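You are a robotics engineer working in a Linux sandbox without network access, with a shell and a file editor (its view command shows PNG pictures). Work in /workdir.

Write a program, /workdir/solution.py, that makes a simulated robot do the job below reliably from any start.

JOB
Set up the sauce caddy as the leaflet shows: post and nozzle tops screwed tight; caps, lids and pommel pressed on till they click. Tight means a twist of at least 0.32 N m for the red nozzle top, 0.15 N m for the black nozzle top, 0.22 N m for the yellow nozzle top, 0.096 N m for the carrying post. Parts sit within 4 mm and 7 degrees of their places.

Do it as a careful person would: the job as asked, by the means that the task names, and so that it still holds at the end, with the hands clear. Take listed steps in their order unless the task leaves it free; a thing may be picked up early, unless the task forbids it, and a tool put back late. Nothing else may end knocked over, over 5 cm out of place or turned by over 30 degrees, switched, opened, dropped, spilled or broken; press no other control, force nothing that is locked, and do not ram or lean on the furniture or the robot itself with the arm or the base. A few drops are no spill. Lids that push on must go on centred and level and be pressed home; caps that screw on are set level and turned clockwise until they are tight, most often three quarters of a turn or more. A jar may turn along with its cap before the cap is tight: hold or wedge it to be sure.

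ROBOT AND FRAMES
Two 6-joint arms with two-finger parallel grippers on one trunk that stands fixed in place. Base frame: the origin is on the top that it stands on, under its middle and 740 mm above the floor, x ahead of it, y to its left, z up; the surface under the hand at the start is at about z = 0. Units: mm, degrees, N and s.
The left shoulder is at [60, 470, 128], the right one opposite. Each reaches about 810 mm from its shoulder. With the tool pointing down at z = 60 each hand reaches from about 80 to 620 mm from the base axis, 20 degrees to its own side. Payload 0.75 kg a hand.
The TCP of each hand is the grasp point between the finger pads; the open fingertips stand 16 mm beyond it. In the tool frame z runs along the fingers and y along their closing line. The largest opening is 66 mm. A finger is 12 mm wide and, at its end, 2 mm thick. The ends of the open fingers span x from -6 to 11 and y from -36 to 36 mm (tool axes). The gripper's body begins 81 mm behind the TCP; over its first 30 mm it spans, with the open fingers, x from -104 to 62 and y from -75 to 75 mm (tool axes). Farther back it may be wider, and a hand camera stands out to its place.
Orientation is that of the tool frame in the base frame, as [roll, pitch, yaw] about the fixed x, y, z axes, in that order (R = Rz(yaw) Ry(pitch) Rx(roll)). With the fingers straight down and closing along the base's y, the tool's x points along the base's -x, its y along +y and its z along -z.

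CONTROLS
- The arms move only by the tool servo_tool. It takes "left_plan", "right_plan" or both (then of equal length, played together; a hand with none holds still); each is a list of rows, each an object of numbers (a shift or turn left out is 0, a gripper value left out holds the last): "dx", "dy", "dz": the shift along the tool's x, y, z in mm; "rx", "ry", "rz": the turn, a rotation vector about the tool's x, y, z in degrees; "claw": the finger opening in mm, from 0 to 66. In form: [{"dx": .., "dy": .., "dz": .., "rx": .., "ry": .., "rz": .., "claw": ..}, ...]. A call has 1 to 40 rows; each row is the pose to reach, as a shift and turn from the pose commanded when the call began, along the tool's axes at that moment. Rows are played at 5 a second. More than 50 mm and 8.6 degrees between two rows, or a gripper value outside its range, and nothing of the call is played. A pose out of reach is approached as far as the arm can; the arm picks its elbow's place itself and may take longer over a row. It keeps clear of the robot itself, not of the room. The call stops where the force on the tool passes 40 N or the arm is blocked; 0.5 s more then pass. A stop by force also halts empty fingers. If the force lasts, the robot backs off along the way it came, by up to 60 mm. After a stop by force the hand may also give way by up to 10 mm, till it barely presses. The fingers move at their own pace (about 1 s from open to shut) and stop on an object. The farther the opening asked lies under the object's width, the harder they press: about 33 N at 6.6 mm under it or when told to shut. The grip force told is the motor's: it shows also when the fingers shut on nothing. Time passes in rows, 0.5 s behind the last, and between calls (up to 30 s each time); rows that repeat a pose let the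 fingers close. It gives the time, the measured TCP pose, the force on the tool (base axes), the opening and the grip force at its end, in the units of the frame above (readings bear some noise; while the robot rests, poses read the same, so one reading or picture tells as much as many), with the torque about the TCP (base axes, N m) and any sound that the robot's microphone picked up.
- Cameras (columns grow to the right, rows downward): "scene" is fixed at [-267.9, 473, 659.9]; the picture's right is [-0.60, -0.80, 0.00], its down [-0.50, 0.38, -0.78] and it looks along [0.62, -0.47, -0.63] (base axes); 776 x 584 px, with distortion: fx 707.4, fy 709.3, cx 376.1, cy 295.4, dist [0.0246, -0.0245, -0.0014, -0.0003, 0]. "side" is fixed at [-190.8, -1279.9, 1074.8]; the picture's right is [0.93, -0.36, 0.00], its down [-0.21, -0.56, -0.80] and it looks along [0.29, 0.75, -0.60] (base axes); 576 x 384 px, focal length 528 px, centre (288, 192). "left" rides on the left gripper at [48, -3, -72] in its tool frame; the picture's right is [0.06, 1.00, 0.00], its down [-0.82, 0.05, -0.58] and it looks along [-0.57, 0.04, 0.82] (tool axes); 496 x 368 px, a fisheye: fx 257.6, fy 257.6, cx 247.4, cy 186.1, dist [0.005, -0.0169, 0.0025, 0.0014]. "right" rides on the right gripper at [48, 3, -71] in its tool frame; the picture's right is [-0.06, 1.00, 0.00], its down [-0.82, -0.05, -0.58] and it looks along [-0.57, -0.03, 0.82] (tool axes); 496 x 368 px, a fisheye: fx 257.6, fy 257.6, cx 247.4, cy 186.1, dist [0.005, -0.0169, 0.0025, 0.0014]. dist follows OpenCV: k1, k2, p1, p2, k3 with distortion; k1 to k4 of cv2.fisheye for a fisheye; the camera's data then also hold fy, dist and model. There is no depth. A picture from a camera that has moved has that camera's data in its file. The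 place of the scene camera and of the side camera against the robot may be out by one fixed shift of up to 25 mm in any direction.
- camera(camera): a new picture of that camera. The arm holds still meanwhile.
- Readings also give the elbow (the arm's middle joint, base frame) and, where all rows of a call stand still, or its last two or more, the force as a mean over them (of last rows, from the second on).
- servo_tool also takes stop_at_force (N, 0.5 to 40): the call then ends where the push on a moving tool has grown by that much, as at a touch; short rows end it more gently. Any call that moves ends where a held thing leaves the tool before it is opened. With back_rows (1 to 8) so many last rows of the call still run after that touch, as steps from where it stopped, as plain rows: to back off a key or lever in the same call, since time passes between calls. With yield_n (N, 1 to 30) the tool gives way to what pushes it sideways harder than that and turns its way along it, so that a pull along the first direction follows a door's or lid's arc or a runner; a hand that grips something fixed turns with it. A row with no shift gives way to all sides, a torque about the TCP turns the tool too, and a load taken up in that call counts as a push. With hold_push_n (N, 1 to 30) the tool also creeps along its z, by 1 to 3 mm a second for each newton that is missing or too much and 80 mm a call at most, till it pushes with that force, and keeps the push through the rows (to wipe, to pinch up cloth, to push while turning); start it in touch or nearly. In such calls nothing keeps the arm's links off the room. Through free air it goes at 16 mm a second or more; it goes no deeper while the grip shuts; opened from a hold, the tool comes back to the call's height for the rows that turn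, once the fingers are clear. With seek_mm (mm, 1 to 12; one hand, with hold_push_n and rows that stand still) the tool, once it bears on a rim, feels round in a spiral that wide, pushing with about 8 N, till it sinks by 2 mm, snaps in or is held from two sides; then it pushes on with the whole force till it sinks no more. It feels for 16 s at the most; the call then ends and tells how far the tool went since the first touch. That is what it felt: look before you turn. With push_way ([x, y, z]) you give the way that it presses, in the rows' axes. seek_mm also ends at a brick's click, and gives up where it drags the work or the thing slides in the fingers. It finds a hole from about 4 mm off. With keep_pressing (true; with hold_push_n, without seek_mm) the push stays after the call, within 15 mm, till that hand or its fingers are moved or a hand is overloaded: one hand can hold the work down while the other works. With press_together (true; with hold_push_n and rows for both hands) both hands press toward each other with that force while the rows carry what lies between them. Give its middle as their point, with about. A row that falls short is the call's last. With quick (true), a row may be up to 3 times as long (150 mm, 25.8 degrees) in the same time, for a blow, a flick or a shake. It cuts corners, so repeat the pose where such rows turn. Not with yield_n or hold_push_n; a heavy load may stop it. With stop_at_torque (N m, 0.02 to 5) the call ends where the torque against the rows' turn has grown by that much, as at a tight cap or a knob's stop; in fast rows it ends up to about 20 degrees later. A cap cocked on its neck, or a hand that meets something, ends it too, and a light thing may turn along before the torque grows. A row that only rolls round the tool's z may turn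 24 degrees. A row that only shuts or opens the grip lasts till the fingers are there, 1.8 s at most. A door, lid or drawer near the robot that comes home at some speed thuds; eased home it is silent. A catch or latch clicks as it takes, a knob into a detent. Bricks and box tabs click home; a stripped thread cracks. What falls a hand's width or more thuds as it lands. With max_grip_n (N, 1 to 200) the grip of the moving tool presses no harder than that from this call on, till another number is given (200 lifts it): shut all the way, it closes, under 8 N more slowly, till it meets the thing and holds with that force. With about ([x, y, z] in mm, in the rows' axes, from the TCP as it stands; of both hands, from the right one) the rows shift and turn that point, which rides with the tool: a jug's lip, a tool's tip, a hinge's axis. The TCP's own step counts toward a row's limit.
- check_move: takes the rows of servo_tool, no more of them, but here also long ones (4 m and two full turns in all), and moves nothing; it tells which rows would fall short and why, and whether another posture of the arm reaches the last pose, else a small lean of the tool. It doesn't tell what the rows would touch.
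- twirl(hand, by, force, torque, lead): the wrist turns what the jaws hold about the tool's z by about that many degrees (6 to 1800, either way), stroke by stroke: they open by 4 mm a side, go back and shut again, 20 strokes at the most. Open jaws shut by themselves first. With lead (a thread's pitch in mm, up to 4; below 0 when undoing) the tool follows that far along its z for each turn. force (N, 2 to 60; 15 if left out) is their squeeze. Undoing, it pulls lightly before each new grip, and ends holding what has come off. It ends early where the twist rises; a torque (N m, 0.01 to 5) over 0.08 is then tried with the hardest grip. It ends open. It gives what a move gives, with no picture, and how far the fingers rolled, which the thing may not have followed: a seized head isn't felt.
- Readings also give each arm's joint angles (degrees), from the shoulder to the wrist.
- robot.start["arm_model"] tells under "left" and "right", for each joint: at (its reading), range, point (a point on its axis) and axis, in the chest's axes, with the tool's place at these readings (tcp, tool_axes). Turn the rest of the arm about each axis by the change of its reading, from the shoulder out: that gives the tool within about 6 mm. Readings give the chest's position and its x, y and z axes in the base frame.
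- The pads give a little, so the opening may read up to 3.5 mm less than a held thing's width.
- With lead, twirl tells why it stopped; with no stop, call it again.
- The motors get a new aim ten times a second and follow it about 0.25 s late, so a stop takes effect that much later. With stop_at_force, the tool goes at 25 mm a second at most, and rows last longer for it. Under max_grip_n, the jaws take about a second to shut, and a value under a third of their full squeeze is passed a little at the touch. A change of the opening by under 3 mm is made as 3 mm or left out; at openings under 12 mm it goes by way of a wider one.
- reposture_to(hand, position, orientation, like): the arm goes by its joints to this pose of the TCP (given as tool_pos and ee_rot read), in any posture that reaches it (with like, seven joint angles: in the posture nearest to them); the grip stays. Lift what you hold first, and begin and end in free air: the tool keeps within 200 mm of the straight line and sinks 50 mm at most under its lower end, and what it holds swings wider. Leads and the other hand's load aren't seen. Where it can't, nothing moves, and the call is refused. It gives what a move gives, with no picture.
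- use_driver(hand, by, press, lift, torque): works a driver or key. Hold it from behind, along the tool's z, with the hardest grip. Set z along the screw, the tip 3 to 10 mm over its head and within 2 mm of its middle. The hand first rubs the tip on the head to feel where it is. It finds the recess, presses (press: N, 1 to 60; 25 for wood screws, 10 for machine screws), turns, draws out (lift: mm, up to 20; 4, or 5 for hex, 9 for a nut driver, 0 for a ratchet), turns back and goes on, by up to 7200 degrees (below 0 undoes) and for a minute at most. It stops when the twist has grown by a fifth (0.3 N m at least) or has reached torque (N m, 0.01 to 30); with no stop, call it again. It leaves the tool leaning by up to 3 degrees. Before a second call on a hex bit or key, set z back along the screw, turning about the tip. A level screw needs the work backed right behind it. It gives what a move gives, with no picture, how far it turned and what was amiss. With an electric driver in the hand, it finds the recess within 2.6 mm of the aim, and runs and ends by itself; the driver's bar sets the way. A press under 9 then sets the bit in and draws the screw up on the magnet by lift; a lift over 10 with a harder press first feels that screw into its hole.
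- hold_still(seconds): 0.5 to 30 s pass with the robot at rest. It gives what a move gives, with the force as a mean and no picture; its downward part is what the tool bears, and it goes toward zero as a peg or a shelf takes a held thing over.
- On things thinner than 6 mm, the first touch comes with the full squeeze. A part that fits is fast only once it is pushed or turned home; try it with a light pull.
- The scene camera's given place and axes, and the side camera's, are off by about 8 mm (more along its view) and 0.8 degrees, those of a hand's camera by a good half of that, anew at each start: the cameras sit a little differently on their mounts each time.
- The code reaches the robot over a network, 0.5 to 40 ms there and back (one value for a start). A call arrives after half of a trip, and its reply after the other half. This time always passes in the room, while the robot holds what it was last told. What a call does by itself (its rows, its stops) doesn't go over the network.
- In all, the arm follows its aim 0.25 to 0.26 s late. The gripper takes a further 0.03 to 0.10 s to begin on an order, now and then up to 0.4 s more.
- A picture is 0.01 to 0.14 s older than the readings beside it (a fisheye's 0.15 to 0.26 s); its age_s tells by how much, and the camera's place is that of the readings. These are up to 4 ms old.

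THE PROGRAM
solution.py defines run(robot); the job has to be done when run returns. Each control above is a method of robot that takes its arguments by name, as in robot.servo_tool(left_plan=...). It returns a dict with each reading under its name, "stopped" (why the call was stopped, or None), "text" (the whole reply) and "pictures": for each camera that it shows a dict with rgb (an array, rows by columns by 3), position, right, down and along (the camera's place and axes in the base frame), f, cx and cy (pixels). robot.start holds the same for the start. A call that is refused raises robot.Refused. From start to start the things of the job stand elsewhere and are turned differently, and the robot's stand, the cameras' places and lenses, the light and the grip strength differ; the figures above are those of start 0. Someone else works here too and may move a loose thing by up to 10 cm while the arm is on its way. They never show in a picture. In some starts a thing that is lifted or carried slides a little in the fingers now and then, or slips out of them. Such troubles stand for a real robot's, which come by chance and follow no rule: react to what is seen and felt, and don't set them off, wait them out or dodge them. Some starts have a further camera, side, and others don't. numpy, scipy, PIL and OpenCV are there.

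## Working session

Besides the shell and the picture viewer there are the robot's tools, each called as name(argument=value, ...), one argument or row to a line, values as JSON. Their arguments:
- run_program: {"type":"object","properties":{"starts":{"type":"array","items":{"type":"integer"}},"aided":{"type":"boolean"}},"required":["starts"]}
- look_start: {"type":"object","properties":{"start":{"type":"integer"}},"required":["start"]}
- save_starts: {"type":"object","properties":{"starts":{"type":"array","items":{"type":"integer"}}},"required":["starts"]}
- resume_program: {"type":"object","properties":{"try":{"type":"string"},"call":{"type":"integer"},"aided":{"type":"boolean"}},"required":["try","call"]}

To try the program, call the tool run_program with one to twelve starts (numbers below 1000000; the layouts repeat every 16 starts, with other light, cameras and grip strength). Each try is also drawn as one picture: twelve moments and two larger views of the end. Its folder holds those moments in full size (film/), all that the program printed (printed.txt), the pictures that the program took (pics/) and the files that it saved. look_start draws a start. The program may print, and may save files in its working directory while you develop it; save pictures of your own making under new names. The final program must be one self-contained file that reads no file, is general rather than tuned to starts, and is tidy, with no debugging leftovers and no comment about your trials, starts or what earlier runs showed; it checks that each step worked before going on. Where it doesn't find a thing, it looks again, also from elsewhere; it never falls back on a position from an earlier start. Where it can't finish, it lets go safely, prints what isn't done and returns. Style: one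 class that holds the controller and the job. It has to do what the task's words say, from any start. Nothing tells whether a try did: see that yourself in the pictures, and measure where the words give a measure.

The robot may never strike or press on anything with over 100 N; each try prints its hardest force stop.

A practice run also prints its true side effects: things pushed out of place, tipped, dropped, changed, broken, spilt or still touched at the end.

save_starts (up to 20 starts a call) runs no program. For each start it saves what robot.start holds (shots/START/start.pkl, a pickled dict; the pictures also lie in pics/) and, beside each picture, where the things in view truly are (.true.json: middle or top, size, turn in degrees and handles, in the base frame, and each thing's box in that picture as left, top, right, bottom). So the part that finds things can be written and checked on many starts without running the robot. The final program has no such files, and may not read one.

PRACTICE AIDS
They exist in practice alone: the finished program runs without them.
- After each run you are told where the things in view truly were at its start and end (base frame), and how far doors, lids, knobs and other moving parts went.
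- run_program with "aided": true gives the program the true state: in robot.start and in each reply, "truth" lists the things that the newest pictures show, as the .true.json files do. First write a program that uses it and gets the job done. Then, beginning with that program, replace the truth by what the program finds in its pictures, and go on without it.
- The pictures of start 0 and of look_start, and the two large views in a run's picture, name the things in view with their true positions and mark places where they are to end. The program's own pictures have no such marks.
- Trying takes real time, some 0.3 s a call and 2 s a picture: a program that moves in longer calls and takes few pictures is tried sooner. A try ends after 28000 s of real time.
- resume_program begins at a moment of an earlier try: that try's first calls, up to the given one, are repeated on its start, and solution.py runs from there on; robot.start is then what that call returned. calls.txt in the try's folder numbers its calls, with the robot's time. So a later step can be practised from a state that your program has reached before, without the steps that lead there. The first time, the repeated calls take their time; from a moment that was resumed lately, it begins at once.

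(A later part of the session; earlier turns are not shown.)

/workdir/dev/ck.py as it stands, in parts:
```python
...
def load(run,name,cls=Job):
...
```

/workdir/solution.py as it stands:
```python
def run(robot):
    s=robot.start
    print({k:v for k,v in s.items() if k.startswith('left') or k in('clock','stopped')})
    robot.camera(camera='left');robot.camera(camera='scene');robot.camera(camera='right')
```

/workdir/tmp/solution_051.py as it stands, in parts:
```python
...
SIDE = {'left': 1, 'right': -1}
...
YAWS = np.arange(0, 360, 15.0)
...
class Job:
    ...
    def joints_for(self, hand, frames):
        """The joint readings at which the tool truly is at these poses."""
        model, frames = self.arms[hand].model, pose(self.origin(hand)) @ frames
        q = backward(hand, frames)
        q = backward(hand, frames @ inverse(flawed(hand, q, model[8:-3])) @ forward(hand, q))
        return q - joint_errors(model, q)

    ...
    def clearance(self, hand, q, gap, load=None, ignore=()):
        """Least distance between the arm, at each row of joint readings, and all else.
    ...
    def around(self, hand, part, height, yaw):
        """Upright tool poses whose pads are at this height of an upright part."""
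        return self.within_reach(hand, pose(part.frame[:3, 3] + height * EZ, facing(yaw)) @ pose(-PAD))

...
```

View /workdir/tmp/a.png

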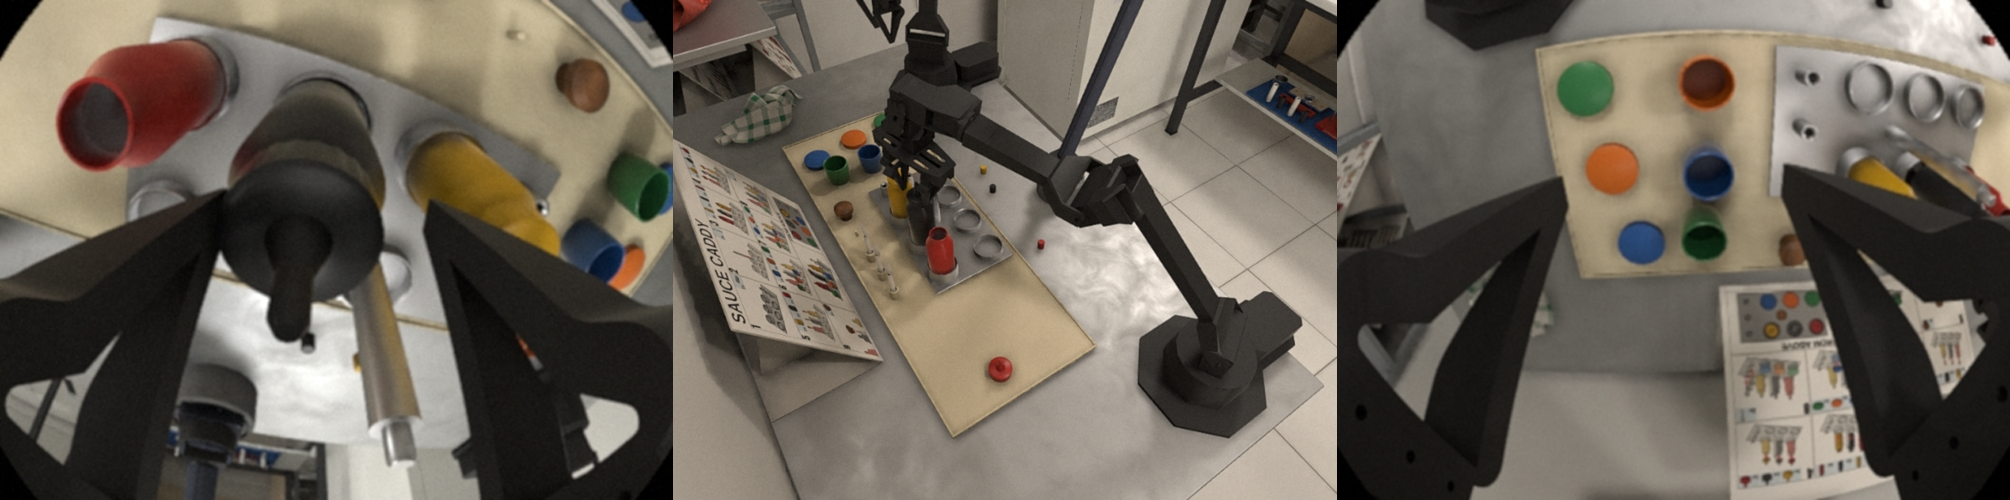

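```bash
cd /workdir; cp tmp/solution_051.py solution.py
cd dev; export OMP_NUM_THREADS=1 OPENBLAS_NUM_THREADS=1; cat ck.py harness.py ed.py; cat > t101.py <<'E'
from ck import *
for run in ('047_start61','047_start62','047_start65','047_start70'):
    c=load(run,'end')
    for p in c.parts.values():
        if p.kind in('cap','pommel'): p.frame=None
    for name,hands in (('yellow nozzle',('right',)),('black nozzle',('left','right'))):
        p=c.parts[name];b=c.parts[p.carrier]
        ign=[o for o in c.parts.values() if o.kind!='post']
        for h in hands:
            out=[]
            for dip in (0,4):
                tools=c.around(h,p,8-dip,YAWS);q=c.joints_for(h,tools)
                r=-SIDE[h]*q[:,5];o=np.argsort(r)
                out.append(c.clearance(h,q,52,ignore=ign)[o])
            print(run,name,h);print('  roll',np.round(r[o]).astype(int));print('  0   ',np.round(out[0]).astype(int));print('  4   ',np.round(out[1]).astype(int))
E
python t101.py
```

```text
import sys,pickle,glob,time;sys.path[:0]=['/workdir/src']
from f_steps import *
from u1 import dots,save,sheet,STUD
np.set_printoptions(suppress=True,linewidth=170,precision=1)
def load(run,name,cls=Job):
    c=cls.__new__(cls);n,d=pickle.load(open(glob.glob(f'/workdir/runs/{run}')[0]+f'/ck_{name}.pkl','rb'));vars(c).update(d)
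    for a,v in dict(plate=np.eye(4),plate_touched=True,whim=0.,dice=np.random.default_rng(0)).items(): vars(c).setdefault(a,v)
    for p in c.parts.values():
        if p.colour in('steel','pale'): p.colour='grey'
        vars(p).setdefault('missed_at',[])
    for h,a in c.arms.items():
        if len(a.model)==17:
            a.told_mount=a.mount;a.mount=a.fingers[0];a.mount_fits=[0]*5;a.model=np.r_[a.model[:8],np.zeros(42),a.model[14:]]
            for k in range(4): c.calibrate(h)
    return c
class Cam:
    def camera(s,camera): return s.r
def views(run,c,which=None):
    "views of a run's log, placed with c's calibration"
    D=pickle.load(open(f'/workdir/runs/{run}/log.pkl','rb'));c.robot=Cam();V=[];now=c.now
    for e in D['log']:
        if e['name']=='camera' and e['k']['camera'] in SIDE:
            c.robot.r=e['r'];c.now=e['last'];v=c.snap(e['k']['camera']);c.place_view(v);v.n=e['n'];v.state=e.get('state');v.now=e['last'];v.truth=e['r'].get('truth');v.gain=c.gains[v.hand];V.append(v)
    c.now=now;return V
def fixt():
    return [lathe((r,top-.01),(r,top))+[x,y,0] for x,y,r,top in FIXTURES]
def draw(v,B,k=1.6,step=5,im=None,col=(255,0,255)):
    return dots(v,np.vstack([outline(v,b,step)[0] for b in B]),k,im,col)
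def show(ims,cols=2): save('/workdir/tmp/a.png',sheet(ims,cols))
def zoom(v,X,half=30,k=8,B=(),step=3):
    u=project(v,np.array(X,float)[None])[0];A=np.array([[k,0,-(u[0]-half)*k],[0,k,-(u[1]-half)*k]])
    im=cv2.warpAffine(v.rgb,A,(int(2*half*k),)*2,flags=cv2.INTER_CUBIC)
    for b in B:
        for p in (project(v,outline(v,b,step)[0])-u+half)*k:
            if abs(p).max()<5000: cv2.circle(im,(int(p[0]*16),int(p[1]*16)),16,(255,0,255),-1,cv2.LINE_AA,4)
    return im

def restore(c,v):
    "puts c into the state at view v"
    for k,(f,i,d) in v.state['parts'].items(): p=c.parts[k];p.frame,p.in_hand,p.done=f,i,d
    for h,(m,n) in v.state['arms'].items(): c.arms[h].held=n and c.parts[n];c.arms[h].model=m.copy() if len(m)>17 else c.arms[h].model
    c.plate=v.state.get('plate',np.eye(4));c.now=v.now;c.place_view(v);v.gain=v.state['gains'][v.hand]
import e_job; e_job.Job=Job
import sys,pickle,time,os,traceback,copy
import numpy as np
np.set_printoptions(suppress=True,linewidth=170,precision=1)
def snapshot(c):
    return dict(parts={k:(p.frame,p.in_hand,p.done) for k,p in c.parts.items()},arms={h:(a.model.copy(),a.held and a.held.name) for h,a in c.arms.items()},gains=dict(c.gains),plate=c.plate,by=[f.name for f in traceback.extract_stack() if '/src/' in f.filename or 'solution' in f.filename])
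def truth(c,*words):
    for e in c.robot.log[::-1]:
        if e['name']=='camera':
            return [(t['name'][:9],np.round(t['centre'],1).tolist(),t['yaw'],t['tilt']) for t in e['r'].get('truth',[]) if any(w in t['name'] for w in words)]
class Spy:
    "robot wrapper that logs"
    def __init__(s,r,n=0): s.r=r;s.start=r.start;s.Refused=r.Refused;s.log=[];s.n=n;s.c=None
    def __getattr__(s,name):
        f=getattr(s.r,name)
        def g(**k):
            r=f(**k);s.n+=1
            s.log.append(dict(n=s.n,name=name,k=k,r=r,last=s.c.now if s.c is not None and name=='camera' else None,state=snapshot(s.c) if s.c is not None and name=='camera' else None))
            t=[l for l in r['text'].split('\n') if not l.startswith(('left_','right_','chest','clock','stops so')) and 'joints allow' not in l] if name!='camera' else []
            if t: print(f'   [{s.n} {name}]',' | '.join(t)[:420])
            return r
        return g
def mark(c,name):
    d={k:v for k,v in vars(c).items() if k!='robot'}
    pickle.dump((c.robot.n,d),open(f'ck_{name}.pkl','wb'));print(f'MARK {name} call {c.robot.n} t={c.now["clock"]}')
def begin(cls,robot,ck=None):
    sys.stdout=open('out.txt','w',buffering=1)
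    s=Spy(robot);c=cls(s);s.c=c
    if ck:
        s.n,d=pickle.load(open(ck,'rb'));P=c.parts;vars(c).update(d);upgrade(c,P)
        for a in c.arms.values(): vars(a).setdefault('way',np.zeros(6));vars(a).setdefault('parked',True);vars(a).setdefault('busy',False)
        if 'left_tool_pos' in robot.start: c.now=robot.start
    return c
def end(c): pickle.dump(dict(start=c.robot.start,log=c.robot.log),open('log.pkl','wb'));mark(c,'end')
def guard(c,f):
    try: f()
    except Exception: traceback.print_exc(file=sys.stdout)
    end(c)
def st(c,h,tag=''):
    M=c.tool(h);print(tag,h[0],'tcp',M[:3,3],'z',(M[:3,2]*57.3).round(1)[:2],'gap',c.gap(h),'grip',c.now[h+'_grip_force'],'F',c.now[h+'_force'],'M',c.now[h+'_moment'],'t',c.now['clock'])
def sideview(c,h,target,dist,yaws,leans,minclear=6):
    "tool pose whose camera has target ~18 deg above its axis"
    import e_job as J
    best=None
    for l in leans:
        for y in yaws:
            R=J.facing(y,l);T=J.pose(np.array(target,float)-R@(c.arms[h].mount[:3,3]+dist*J.unit(np.array([-.25,0,1]))),R)
            q=c.joints_for(h,T)
            if J.joint_room(q)>0 and c.clearance(h,q[None],66)[0]>minclear: print('sideview',y,l);return T

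def short(v):
    from types import SimpleNamespace as N
    if isinstance(v,N): return getattr(v,'name',None) or ('view' if hasattr(v,'rgb') else '{'+' '.join(f'{k}={short(x)}' for k,x in vars(v).items())+'}')
    if isinstance(v,np.ndarray):
        if v.shape==(4,4): return f'<{v[:3,3]} z{(v[:3,2]*57.3).round(1)}>'
        return str(v.round(2)) if v.size<10 else f'arr{v.shape}'
    if isinstance(v,(tuple,list)): return '('+','.join(short(x) for x in v[:6])+')'
    if isinstance(v,float): return f'{v:.2f}'
    return str(v)
def trace(cls,names):
    "subclass that prints calls and results"
    class T(cls): pass
    depth=[0]
    def wrap(n):
        f=getattr(cls,n)
        def g(s,*a,**k):
            pre='  '*depth[0];depth[0]+=1;n0=s.robot.n
            big=n in('take','mount','survey','recover')
            if big: print(pre+f'>{n}',*[short(x) for x in a],f'[{n0}] t={s.now["clock"]}')
            try: r=f(s,*a,**k)
            except Exception as e: print(pre+f'!{n}',*[short(x) for x in a][:1],repr(e),f'[{s.robot.n}]');raise
            finally: depth[0]-=1
            extra=''
            for x in a:
                if hasattr(x,'kind') and n in('refit','inspect','find','sight'): extra=('%.2f '%x.score if n=='refit' else '')+short(x.frame)
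            if n=='check_hold': extra=short(s.arms[a[0]].held.in_hand)
            if n=='look': r_=f'agree {r.agree}'
            else: r_=short(r)
            print(pre+f'{n}',*[short(x) for x in a][:1],'->',r_,extra,f'[{s.robot.n}]')
            return r
        setattr(T,n,g)
    for n in names.split():
        if hasattr(cls,n): wrap(n)
    return T

def upgrade(c,P):
    "old checkpoints -> current part list"
    old=c.parts
    if 'brown pommel' in old:
        old['pommel']=old.pop('brown pommel');old['first spoon'],old['third spoon']=old['third spoon'],old['first spoon']
        for k,p in P.items():
            p.frame=old[k].frame
            if p.place is not None and np.hypot(*(p.frame[:2,3]-p.place[:2]))<6 or p.kind=='nozzle' and p.frame[2,3]>100: p.placed=p.done=True
        c.parts=P
    else:
        for k,p in P.items():
            for a,v in vars(p).items(): vars(old[k]).setdefault(a,v)
            old[k].colour,old[k].place=p.colour,p.place

NAMES='mount take refit check_hold hand_over righting inspect find set_down sight reach_round recover put_aside press_from_above'
def whole(Job,robot,ck=None):
    class X(Job):
        def mount(s,p):
            Job.mount(s,p);mark(s,p.name.replace(' ','_'))
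        def survey(s):
            if ck: return
            Job.survey(s);mark(s,'survey')
            for p in s.parts.values(): print('  ',p.name,short(p.frame))
        def recover(s,p):
            mark(s,f'trouble{s.robot.n}');Job.recover(s,p)
    c=begin(trace(X,NAMES),robot,ck)
    guard(c,lambda:print('LEFT OVER',c.work() or c.finish(),'plate',short(c.plate),heading_(c.plate)))
def heading_(f): return round(float(np.degrees(np.arctan2(f[1,0],f[0,0]))),2)
def sub(p,a,b):
    s=open(p).read();assert s.count(a)>=1,(p,a);open(p,'w').write(s.replace(a,b))
def between(p,a,b,new):
    s=open(p).read();i=s.index(a);j=s.index(b,i) if b else len(s);open(p,'w').write(s[:i]+new+s[j:])
G,V,S,M,H,J=['/workdir/src/'+f for f in('a_geo.py','b_vision.py','c_sense.py','d_move.py','e_job.py','f_steps.py')]
047_start61 yellow nozzle right
  roll [-174 -159 -144 -129 -114  -99  -84  -68  -53  -38  -23   -8    7   21   36   51   66   81   96  111  126  141  156  171]
  0    [ 3  1  7 18 26 32 32 26 18  6  1  3  3  2  6 17  9  9  9  9 17  6  2  3]
  4    [ 1 -1  6 17 25 28 28 25 17  5  0  1  1  0  6 17  6  5  5  6 17  6 -1  1]
047_start61 black nozzle left
  roll [-167 -152 -137 -122 -107  -92  -77  -62  -47  -33  -18   -3   12   27   42   57   72   87  102  118  133  148  163  178]
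  0    [ 2 11 18 10  9 10 13 17  3  3  5  4  1 10 20 29 32 32 25 17  4  2  5  4]
  4    [-2 10 16  6  5  5 10 16  2  0  2  1 -2  9 19 27 28 28 24 17  3  0  3  3]
047_start61 black nozzle right
  roll [-168 -153 -138 -123 -108  -93  -78  -63  -48  -33  -18   -3   12   27   42   57   72   87  102  117  131  146  162  177]
  0    [31 31 26 18  6  1  3  3  2  6 17  9  9  9  9 17  6  2  3  3  1  6 18 26]
  4    [27 27 25 17  5  0  1  1  0  6 16  6  5  5  6 16  6  0  1  1 -1  5 17 25]
047_start62 yellow nozzle right
  roll [-171 -156 -141 -126 -111  -96  -81  -66  -51  -36  -21   -6    9   24   39   54   69   84   99  114  129  144  159  174]
  0    [ 3  1  5 17 25 31 31 27 18  8  0  2  3  1  4 16 11  9  9  9 17  8  1  2]
  4    [ 1 -1  3 16 23 27 27 26 17  7 -2  0  1 -1  4 15  8  5  5  5 17  8 -1  1]
047_start62 black nozzle left
  roll [-179 -164 -149 -134 -119 -104  -89  -74  -59  -44  -29  -14    1   16   31   46   61   76   91  106  121  136  151  166]
  0    [ 2  1  7 17  9  9  9 10 16  5  1  3  2  0  7 18 27 32 32 25 17  6  1  3]
  4    [ 1  0  7 17  5  5  5  7 16  5  0  1  0 -1  6 17 25 28 28 24 17  4  0  1]
047_start62 black nozzle right
  roll [-182 -167 -152 -137 -122 -107  -92  -77  -62  -47  -32  -17   -2   13   28   43   58   73   88  103  118  133  148  163]
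  0    [23 28 28 23 15  4 -1 -1  0 -1  6 13  7  5  5  7 14  7 -1 -1 -1 -1  4 14]
  4    [22 25 25 22 14  4 -3 -2 -1 -3  6 13  5  2  2  5 13  6 -3 -1 -2 -3  4 14]
047_start65 yellow nozzle right
  roll [-166 -151 -136 -121 -106  -91  -76  -61  -46  -31  -16   -1   14   29   44   59   74   89  104  119  134  149  164  179]
  0    [ 4  2  6 18 26 32 32 28 19  8  1  3  4  3  5 17 10  8  8  9 18  8  1  3]
  4    [ 2 -1  5 17 25 28 28 26 18  7 -1  2  2 -1  5 17  7  4  4  5 17  7 -1  2]
047_start65 black nozzle left
  roll [-165 -150 -135 -120 -105  -90  -75  -60  -45  -30  -15    0   15   30   45   60   75   90  105  120  135  150  165  180]
  0    [ 1  9 18  9  8  9 11 16  4  2  4  2  0  9 19 28 31 31 25 17  4  2  4  2]
  4    [-2  9 16  5  4  5  8 16  3  0  1  1 -2  8 18 26 27 27 23 16  3 -1  2  2]
047_start65 black nozzle right
  roll [-161 -146 -131 -116 -101  -86  -71  -56  -41  -26  -11    4   19   34   49   64   79   94  109  124  139  154  169  184]
  0    [31 31 25 17  4  2  4  2  1  9 18  9  8  9 11 16  4  2  4  2  0  9 19 28]
  4    [27 27 23 16  3 -1  2  2 -2  9 16  5  4  5  8 16  3 -1  1  1 -2  8 18 26]
047_start70 yellow nozzle right
  roll [-178 -163 -148 -133 -118 -103  -88  -73  -58  -43  -28  -13    2   17   32   47   62   77   92  107  122  137  152  167]
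  0    [ 3  1  6 17 26 32 32 27 18  7  0  2  3  1  5 16 10  9  9  9 17  7  2  3]
  4    [ 1  0  5 17 24 28 28 25 17  6 -1  1  1  0  5 16  7  5  5  6 17  7  0  1]
047_start70 black nozzle left
  roll [-180 -165 -150 -135 -120 -105  -90  -75  -60  -45  -30  -15    0   15   30   45   60   75   90  105  120  135  150  165]
  0    [ 6  2 15 16  9  9  9 16 15  3  4  6  6  2 14 24 32 33 33 24 16  3  5  7]
  4    [ 3 -1 14 14  5  6  5 14 15 -1  2  5  4  0 13 22 28 29 29 23 15  0  3  6]
047_start70 black nozzle right
  roll [-173 -158 -143 -128 -113  -98  -83  -68  -53  -38  -23   -8    7   22   37   52   67   82   97  112  127  142  157  172]
  0    [31 31 25 18  4  3  4  3  1  9 18  8  8  8 11 17  3  3  4  3  1  9 20 29]
  4    [27 27 24 17  3  0  4  3 -1 10 17  4  4  4  9 17  3 -1  3  2 -2  9 19 27]
```

```bash
cd /workdir/runs; for r in 037 038 039 042 043 044 047 048 051; do for d in ${r}_start*; do f=$d/printed.txt; [ -f $d/out.txt ] && f=$d/out.txt; grep -hE '^[a-z]+( [a-z]+)?: ' $f | sed "s/^/$d /"; done; done | awk '{d=$1;$1="";sub(/^[^:]*: /,"");k=$0;if(!((k,d) in s)){s[k,d]=1;n[k]++;w[k]=w[k]" "d}} END{for(k in n) print n[k],k,"|",w[k]}' | sed 's/_start/_/g' | sort -rn | cut -c1-230
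```

```text
12 the yellow cap is not where it was |  037_14 037_3 037_7 038_28 039_21 039_24 042_46 043_39 043_40 043_43 051_86 051_91
11 the black cap is not where it was |  037_14 037_9 039_20 039_24 039_27 039_32 043_34 043_40 044_53 044_60 051_90
9 the yellow nozzle is not where it was |  038_16 043_33 043_35 043_44 044_54 044_56 048_83 051_92 051_94
7 the red cap is not where it was |  037_0 038_16 039_17 039_20 044_49 044_55 047_68
6 the red nozzle is not where it was |  037_12 039_26 047_64 047_66 051_87 051_89
3 the third spoon is nowhere to be seen |  037_12 037_14 037_9
3 the fingers missed the black cap |  037_0 037_3 037_6
3 the black nozzle is nowhere to be seen |  037_0 039_32 051_90
3 the black nozzle is not where it was |  039_32 047_72 051_90
3 the black nozzle is not between the fingers |  037_0 039_32 051_90
2 there is no way to take the yellow cap |  037_9 038_25
2 there is no way to take the black nozzle |  037_0 039_32
2 the yellow nozzle is not in its place |  039_19 039_32
2 the yellow nozzle does not go in |  037_12 039_27
2 the yellow cap has slipped out |  044_55 051_87
2 the red nozzle does not go in |  039_20 039_32
2 the post is nowhere to be seen |  039_30 044_51
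2 the post is not between the fingers |  039_30 044_51
2 the post does not go in |  043_34 048_73
2 the orange pot is not where it was |  043_42 048_81
2 the green lid does not go in |  037_14 037_3
2 the fingers missed the yellow cap |  037_3 051_87
2 the fingers missed the third spoon |  037_12 037_14
2 the black cap is nowhere to be seen |  039_20 039_24
2 the black cap does not sit in its place |  039_20 039_24
1 there is no way to take the red cap |  038_16
1 there is no way to take the black cap |  039_20
1 the third spoon does not go in |  037_9
1 the second spoon is nowhere to be seen |  037_12
1 the red cap is nowhere to be seen |  038_16
1 the red cap does not sit in its place |  038_16
1 the red bottle is not in its place |  039_32
1 the orange lid is not where it was |  039_30
1 the green pot is not where it was |  048_73
1 the green pot does not go in |  039_32
1 the fingers missed the second spoon |  037_12
1 the fingers missed the red cap |  037_7
1 the blue lid is not where it was |  051_93
1 the black nozzle is not in its place |  044_59
1 the black nozzle does not go in |  037_0
```

```bash
cd /workdir; cat src/a_geo.py | sed -n 1,148p
```

```text
"""Sets up the sauce caddy: post, bottles, nozzle tops, tip caps, pots, lids, spoons, pommel.

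Lengths are in mm and angles in degrees. Places are given in the caddy's frame: its origin lies
on the table under the stud, and its axes are those of the base.
"""
import contextlib
import itertools
from types import SimpleNamespace

import cv2
import numpy as np
from scipy.sparse.csgraph import dijkstra
from scipy.spatial.transform import Rotation

SIDE = {'left': 1, 'right': -1}
OTHER = {'left': 'right', 'right': 'left'}
EX, EY, EZ = np.eye(3)
DOWN = np.diag([-1.0, 1.0, -1.0])
JOINT_LOW = np.array([-120, -95, 17, -150, 12, -170])
JOINT_HIGH = np.array([120, 66, 165, 150, 121, 170])
LINKS = np.array([0 * EZ, 0 * EZ, (59.55, 0, 300), 300 * EZ, 0 * EZ, 0 * EZ, 200 * EZ])
OPEN = 66.0


# ---------------------------------------------------------------- poses and arms

def unit(v):
    return v / (np.linalg.norm(v, axis=-1, keepdims=True) + 1e-12)


def turn(vector):
    """Rotation matrices of rotation vectors."""
    v = np.radians(np.asarray(vector, float))
    angle = np.linalg.norm(v, axis=-1)[..., None, None] / np.pi
    skew = np.cross(np.eye(3), v[..., None, :])
    return np.eye(3) + np.sinc(angle) * skew + np.sinc(angle / 2) ** 2 / 2 * skew @ skew


def about(axis, angle):
    return turn(np.asarray(angle, float)[..., None] * axis)


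def turn_vector(rotation):
    return Rotation.from_matrix(rotation).as_rotvec(degrees=True)


def swing(a, b):
    """The least rotation that takes direction a to direction b."""
    normal = np.cross(a, b)
    size = np.linalg.norm(normal)
    return about(normal / size if size > 1e-9 else EX, np.degrees(np.arctan2(size, a @ b)))


def pose(place=(0, 0, 0), rotation=np.eye(3)):
    shape = np.broadcast_shapes(np.shape(place)[:-1], np.shape(rotation)[:-2])
    out = np.zeros(shape + (4, 4))
    out[..., :3, :3], out[..., :3, 3], out[..., 3, 3] = rotation, place, 1
    return out


def inverse(frame):
    back = np.swapaxes(frame[..., :3, :3], -1, -2)
    return pose(-(back @ frame[..., :3, 3:])[..., 0], back)


def carry(frame, points):
    return points @ np.swapaxes(frame[..., :3, :3], -1, -2) + frame[..., None, :3, 3]


def nudged(frame, twist):
    """The frame shifted, and turned about its own origin, along the outer axes."""
    return pose(frame[..., :3, 3] + twist[..., :3], turn(twist[..., 3:]) @ frame[..., :3, :3])


def twist_between(a, b):
    rotation = b[..., :3, :3] @ np.swapaxes(a[..., :3, :3], -1, -2)
    angles = turn_vector(rotation.reshape(-1, 3, 3)).reshape(rotation.shape[:-1])
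    return np.concatenate([b[..., :3, 3] - a[..., :3, 3], angles], -1)


def raised(frame, height):
    return pose(np.asarray(height, float)[..., None] * EZ) @ frame


def facing(yaw, lean=0.0):
    """A tool that points down, leans by lean toward yaw, and whose camera looks toward yaw."""
    return about(EZ, yaw) @ about(EY, -np.asarray(lean, float)) @ DOWN


def level_grid(radius, step):
    count = int(radius / step)
    return step * np.mgrid[-count:count + 1, -count:count + 1, 0:1].reshape(3, -1).T


def level_distance(a, b):
    return np.linalg.norm((a - b)[..., :2], axis=-1)


def shoulder(hand):
    return np.array([60.0, 470.0 * SIDE[hand], 128.0])


def arm_points(hand, q):
    """Elbow, wrist and tool axes at the joint angles q."""
    s = -SIDE[hand]
    upper = about(EZ, s * q[..., 0]) @ about(EY, q[..., 1])
    fore = upper @ about(EY, q[..., 2])
    elbow = shoulder(hand) + upper @ LINKS[2]
    tool = fore @ about(EZ, s * q[..., 3]) @ about(EY, q[..., 4]) @ about(EZ, s * q[..., 5])
    return elbow, elbow + 300 * fore[..., 2], tool


def forward(hand, q):
    _, wrist, tool = arm_points(hand, q)
    return pose(wrist + 200 * tool[..., 2], tool)


def flawed(hand, q, flaws):
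    """The tool's pose on an arm whose seven links are each shifted and tilted a little."""
    s, flaws = -SIDE[hand], flaws.reshape(flaws.shape[:-1] + (7, 6))
    links = pose(LINKS + flaws[..., :3], turn(flaws[..., 3:]))
    joints = pose(rotation=turn(q[..., None] * np.array([s * EZ, EY, EY, s * EZ, EY, s * EZ])))
    frame = pose(shoulder(hand)) @ links[..., 0, :, :]
    for k in range(6):
        frame = frame @ joints[..., k, :, :] @ links[..., k + 1, :, :]
    return frame


def backward(hand, frame):
    """Joint angles for tool poses, elbow up; the elbow is straight where the arm is too short."""
    s, upper, kink = -SIDE[hand], np.hypot(59.55, 300), np.degrees(np.arctan2(59.55, 300))
    x, y, z = np.moveaxis(frame[..., :3, 3] - 200 * frame[..., :3, 2] - shoulder(hand), -1, 0)
    cosine = (x * x + y * y + z * z - upper ** 2 - 300 ** 2) / (600 * upper)
    bend = np.arccos(np.clip(cosine, -1, 1))
    waist = np.degrees(np.arctan2(y, x))
    lift = np.degrees(np.arctan2(np.hypot(x, y), z)
                      - np.arctan2(300 * np.sin(bend), upper + 300 * np.cos(bend)))
    bend = np.degrees(bend)
    w = np.swapaxes(about(EZ, waist) @ about(EY, lift + bend), -1, -2) @ frame[..., :3, :3]
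    wrist = np.degrees([s * np.arctan2(w[..., 1, 2], w[..., 0, 2]),
                        np.arccos(np.clip(w[..., 2, 2], -1, 1)),
                        s * np.arctan2(w[..., 2, 1], -w[..., 2, 0])])
    return np.stack([s * waist, lift - kink, bend + kink, *wrist], -1)


def joint_room(q):
    """How far the tightest joint is from its limit; negative for a pose out of reach."""
    return np.minimum(q - JOINT_LOW, JOINT_HIGH - q).min(-1)
```

```bash
cd /workdir/dev; export OMP_NUM_THREADS=1 OPENBLAS_NUM_THREADS=1; cat > t102.py <<'E'
from ck import *
for run in sorted(glob.glob('/workdir/runs/047_start*')+glob.glob('/workdir/runs/043_start*')):
    L=pickle.load(open(run+'/log.pkl','rb'))['log']
    out=[];prev=None
    for i,e in enumerate(L):
        if e['name']=='camera' and e.get('state') and 'come_off' in e['state']['by'] and 'screw_nozzle' in e['state']['by']:
            h=e['k']['camera'];z=[L[i-k]['r'].get(h+'_tool_pos',[0,0,np.nan])[2] for k in (3,2,1)]
            out.append(f"{e['n']}{h[0]}:{z[1]-z[0]:.0f}/{z[2]-z[0]:.0f}")
    ups=[]
    for i,e in enumerate(L):
        k=e['k']
        for h in SIDE:
            p=k.get(h+'_plan')
            if p and p[0].get('claw')==52 and L[i+1]['name']=='servo_tool' and L[i+1]['k'].get(h+'_plan',[{}])[0].get('claw')==52 and L[i-1]['name']=='servo_tool':
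                z=[L[i+k]['r'][h+'_tool_pos'][2] for k in(-1,0,1)];ups.append(f'{z[1]-z[0]:.0f}/{z[2]-z[1]:.0f}')
    print(run[-11:],*out,'|',*ups)
E
python t102.py
```

```text
043_start33 329r:-6/16 394r:-6/17 453l:-6/17 | 1/20 -2/22 -8/27 -6/24 1/21 2/21 -0/23 -1/24 -5/22
043_start34 612r:-6/16 697r:-5/16 762l:-6/18 | 3/16 4/19 0/19 -8/24 -3/25 -5/27 2/20 2/19 -1/20
043_start35 336r:-6/17 404r:-4/20 475l:-8/15 | -8/23 -6/26 -5/22 -6/26 -2/26 2/21 -0/22 -4/24 0/22
043_start36 346r:-6/18 407r:-3/17 482l:-4/18 | -6/26 -2/23 -8/25 1/22 -3/24 -0/19 -4/24 -1/20 1/18
043_start37 295r:-4/19 360r:-5/19 446l:-3/19 449l:nan/nan | -2/22 1/20 -2/21 -2/21 -4/20 -2/20 -2/23 -0/19 -2/19
043_start38 356r:-6/17 424r:-6/18 490l:-12/16 | -2/20 -4/22 -3/20 2/19 1/19 -5/21 0/20 -1/21 -5/24
043_start39 265r:-7/16 330l:-6/19 390l:-7/17 | -3/21 -1/21 -3/21 -1/20 0/23 1/20 -2/22 -8/27 -6/28
043_start40 345r:-6/18 412r:-8/16 475l:-8/17 | -8/26 1/19 1/19 -1/21 -2/20 -2/22 3/22 -0/20 -4/25
043_start41 347r:-6/18 414l:-7/16 481l:-6/15 | -5/30 -7/23 6/16 0/22 3/23 -3/25 -0/20 -3/20 -1/22
043_start42 330r:-6/17 401l:-5/18 460l:-6/17 | 1/19 -3/22 -6/25 -2/21 0/22 -2/22 -3/23 -2/22 1/20
043_start43 328l:0/17 389l:-5/18 449l:-5/18 | -0/17 -5/22 2/20 -2/21 -1/18 0/17 2/21 -1/21 2/18
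043_start44 308r:-11/20 372l:-4/19 434l:-6/16 | 5/20 -6/24 -4/22 -3/22 -1/21 10/24 -0/19 2/19 5/17
047_start61 340r:-5/17 404r:-9/20 466l:-7/16 | 0/22 6/18 3/19 -4/25 -1/21 -2/23 -5/26 -1/20 7/16
047_start62 276r:-6/18 341l:-9/18 406l:-4/18 | -0/22 -2/22 -1/18 3/20 2/20 0/16 2/19 0/20 0/20
047_start63 354r:-6/16 386r:-4/18 461l:-5/18 530l:-3/19 | 2/17 -3/24 0/17 1/20 -3/21 -4/21 5/23 1/19 -2/23 -2/19
047_start64 308r:-5/18 385r:-8/18 457l:-6/16 | 4/18 2/20 -7/26 0/16 6/20 -3/21 -6/26 -10/26 2/20
047_start65 302r:-5/17 370r:-4/19 439l:-8/16 | -1/21 -4/23 -1/19 -3/24 0/21 3/20 -0/20 0/21 -2/24
047_start66 352r:-7/17 411r:-8/17 479l:-5/17 | -10/26 -1/20 -1/21 -3/23 2/20 -1/22 -1/17 0/19 0/20
047_start67 328r:-5/18 392r:-4/19 459l:-6/17 | 1/20 3/20 -3/22 1/22 -4/23 -7/26 -0/19 -2/22 5/14
047_start68 357r:-6/16 415r:-4/17 477l:-6/16 | 0/20 2/19 -2/19 -1/22 -7/25 5/18 -2/20 0/21 1/21
047_start69 401r:-7/15 464r:-9/15 536l:-8/16 | -0/20 -3/21 -3/19 3/18 -1/23 -4/25 -1/19 -2/23 10/18
047_start70 335r:-4/17 404r:-9/17 472l:-6/19 | -4/24 0/20 0/19 -3/23 -2/22 4/19 -1/19 2/22 1/24
047_start71 236r:-4/18 295l:-7/17 351l:-5/19 | -3/23 -2/23 -5/24 2/18 1/22 -1/22 -1/23 -1/22 -1/24
047_start72 334r:-5/17 410r:-6/18 475l:-6/18 | -1/23 -2/21 -3/24 -6/27 -4/23 1/18 -5/24 -3/20 3/18
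```

```bash
cd /workdir/dev; export OMP_NUM_THREADS=1 OPENBLAS_NUM_THREADS=1; cat > t103.py <<'E'
from ck import *
for run in sorted(glob.glob('/workdir/runs/047_start*')+glob.glob('/workdir/runs/043_start*')):
    L=pickle.load(open(run+'/log.pkl','rb'))['log']
    out=[]
    for i,e in enumerate(L):
        k=e['k']
        if k.get('stop_at_torque')==0.15:
            h='left' if 'left_plan' in k else 'right';r=e['r']
            z=[L[i+k]['r'][h+'_tool_pos'][2] for k in(-2,-1,0,1,2)]
            out.append(f"{h[0]}{'S' if r['stopped'] else ''}{abs(r[h+'_joint angles'][6]):.0f} m{abs(r[h+'_moment'][2])*100:.0f} z{z[2]-z[0]:.0f},{z[3]-z[0]:.0f},{z[4]-z[0]:.0f}")
    print(run[-11:-8]+run[-2:],'|'.join(out))
E
python t103.py
```

```text
04333 r144 m11 z-2,-1,19|r144 m9 z-3,-6,16|r144 m12 z-2,-10,18|r144 m2 z-3,-9,15|r144 m7 z-3,-2,19|r144 m17 z-2,1,22|l144 m5 z-3,-3,20|l144 m5 z-3,-4,19|l144 m11 z-1,-6,16
04334 r144 m5 z-4,-0,16|r144 m9 z-3,1,20|rS42 m3 z-1,-1,18|r144 m1 z-3,-10,14|r145 m2 z-3,-6,19|r144 m16 z-2,-7,20|l144 m12 z-3,-2,19|l145 m3 z-3,-2,18|l144 m18 z-3,-4,16
04335 r144 m2 z-2,-11,12|r145 m6 z-3,-9,17|r144 m10 z-2,-6,16|r145 m5 z-3,-9,17|r144 m4 z-3,-5,20|rS61 m4 z-2,0,22|l144 m1 z-3,-3,18|l145 m3 z-3,-6,18|l144 m12 z-2,-2,20
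04336 r144 m6 z-3,-8,17|r144 m3 z-3,-5,18|r144 m9 z-2,-10,15|r144 m4 z-4,-2,20|r144 m6 z-3,-6,18|rS107 m6 z-1,-2,17|l145 m2 z-3,-7,18|l144 m6 z-3,-4,16|l144 m15 z-1,-0,18
04337 r144 m7 z-2,-4,17|r144 m3 z-3,-2,18|r144 m15 z-1,-4,17|r145 m0 z-3,-6,15|r144 m6 z-4,-7,13|r144 m18 z-2,-5,15|l145 m11 z-3,-5,18|l144 m7 z-3,-3,16|l144 m21 z-2,-4,15
04338 r144 m5 z-3,-5,15|r144 m3 z-3,-7,16|r144 m19 z-1,-4,16|r144 m5 z-5,-3,16|r144 m10 z-3,-2,17|rS5 m3 z0,-4,17|l145 m7 z-3,-2,17|l145 m5 z-3,-4,17|l144 m22 z-1,-6,18
04339 r144 m6 z-3,-6,15|r145 m7 z-3,-4,17|r144 m16 z-1,-5,16|l145 m4 z-2,-3,17|l144 m5 z-3,-3,20|l144 m14 z-2,-1,20|l145 m3 z-2,-4,18|l145 m2 z-3,-11,16|l144 m14 z-2,-8,20
04340 r144 m5 z-2,-10,16|r144 m2 z-3,-2,17|rS12 m1 z-1,0,19|r144 m5 z-3,-4,17|r145 m4 z-3,-5,15|r144 m22 z-2,-3,19|l145 m6 z-2,0,22|l144 m2 z-3,-3,17|l144 m17 z-1,-5,20
04341 r144 m7 z-3,-8,22|r144 m3 z-3,-10,13|rS79 m5 z-2,4,20|l144 m2 z-3,-3,19|l144 m6 z-3,0,23|l144 m18 z-2,-5,20|l145 m9 z-3,-3,17|l145 m9 z-3,-5,15|l144 m18 z-2,-2,19
04342 r144 m6 z-3,-2,17|r144 m2 z-2,-6,17|r144 m14 z-2,-8,17|l144 m6 z-3,-5,16|l145 m7 z-3,-2,20|l144 m14 z-2,-4,18|l145 m4 z-2,-5,18|l145 m6 z-3,-4,18|l144 m15 z-2,-1,19
04343 l145 m5 z-3,-3,14|l144 m8 z-3,-8,14|l144 m21 z-1,0,21|l145 m3 z-3,-4,16|l144 m5 z-3,-4,14|lS76 m3 z-2,-1,16|l144 m7 z-3,-1,20|l144 m1 z-3,-4,17|lS106 m1 z-1,0,18
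04344 r144 m6 z-3,2,22|r144 m3 z-2,-8,16|r144 m17 z-1,-6,16|l144 m2 z-3,-6,16|l145 m7 z-3,-4,17|lS27 m1 z-2,8,32|l145 m7 z-4,-4,15|l144 m6 z-5,-3,16|lS10 m3 z-1,3,20
04761 r144 m9 z-3,-3,20|r144 m6 z-4,2,20|rS24 m1 z-2,1,20|r145 m7 z-3,-7,18|r144 m1 z-4,-4,17|r144 m16 z-3,-5,19|l144 m5 z-3,-8,18|l144 m5 z-2,-4,17|lS7 m3 z-1,6,22
04762 r144 m6 z-2,-3,20|r144 m6 z-3,-5,17|rS22 m4 z-1,-2,16|l144 m7 z-2,1,21|l144 m10 z-3,-1,19|l144 m14 z-2,-2,15|l145 m8 z-3,-1,18|l144 m2 z-3,-2,18|l144 m16 z-2,-2,18
04763 r145 m4 z-3,-1,16|r144 m7 z-3,-5,18|rS141 m6 z-1,-1,16|rS56 m6 z-2,-1,19|l145 m7 z-3,-6,15|l144 m6 z-3,-7,14|lS1 m3 z-1,4,27|l144 m3 z-3,-2,18|l145 m8 z-3,-4,18|lS14 m5 z-2,-3,16
04764 r144 m5 z-4,-0,18|r144 m9 z-3,-0,20|r144 m23 z-2,-9,17|r144 m3 z-3,-3,13|r145 m3 z-3,4,23|r144 m11 z-2,-5,16|l144 m5 z-2,-8,18|l144 m4 z-2,-12,14|l144 m9 z-1,1,21
04765 r144 m10 z-3,-4,17|r145 m8 z-3,-7,17|rS101 m2 z-1,-2,17|r144 m7 z-3,-6,18|r144 m3 z-3,-2,19|r144 m19 z-3,0,21|l145 m2 z-3,-3,17|l145 m4 z-3,-2,19|l144 m13 z-1,-3,20
04766 r145 m2 z-3,-12,14|r144 m10 z-3,-4,16|r144 m14 z-2,-3,19|r144 m8 z-3,-6,17|r144 m4 z-3,-1,19|r144 m15 z-2,-3,20|l144 m3 z-4,-5,12|l145 m6 z-3,-3,16|l144 m15 z-2,-2,17
04767 r144 m6 z-2,-2,19|r144 m3 z-3,0,21|r144 m10 z-1,-4,18|r144 m5 z-2,-1,21|r144 m6 z-4,-8,15|r144 m13 z-2,-9,17|l144 m7 z-3,-4,15|l145 m3 z-3,-4,18|lS132 m4 z-1,4,18
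04768 r144 m4 z-4,-4,16|r145 m3 z-3,-1,18|rS34 m5 z-2,-3,16|r144 m6 z-3,-4,18|r144 m2 z-3,-10,15|r144 m17 z-2,3,22|l144 m7 z-4,-6,14|l144 m0 z-3,-3,18|l144 m10 z-2,-1,20
04769 r144 m9 z-3,-3,17|r145 m3 z-3,-6,15|r144 m14 z-2,-4,15|r145 m2 z-3,-0,18|r144 m6 z-3,-4,20|r144 m17 z-1,-5,20|l144 m13 z-3,-4,15|l144 m7 z-3,-5,18|lS26 m6 z-1,8,26
04770 r144 m7 z-2,-6,17|r145 m0 z-3,-3,18|rS24 m0 z-2,-1,18|r144 m6 z-3,-6,17|r144 m6 z-3,-5,17|r144 m18 z-1,3,22|l145 m9 z-4,-4,15|l145 m4 z-3,-1,20|l144 m15 z-2,-1,24
04771 r144 m6 z-4,-8,15|r144 m6 z-3,-4,18|r144 m16 z-1,-6,18|l144 m8 z-3,-1,17|l144 m4 z-3,-2,20|l143 m19 z-2,-2,20|l145 m9 z-2,-4,19|l145 m5 z-3,-4,19|l144 m14 z-1,-2,21
04772 r144 m5 z-3,-4,20|r144 m5 z-3,-4,16|r144 m16 z-2,-5,20|r144 m7 z-3,-9,18|r144 m4 z-3,-7,16|rS122 m3 z-1,-0,18|l145 m3 z-3,-7,17|l144 m3 z-4,-6,14|l144 m11 z-2,1,20
```

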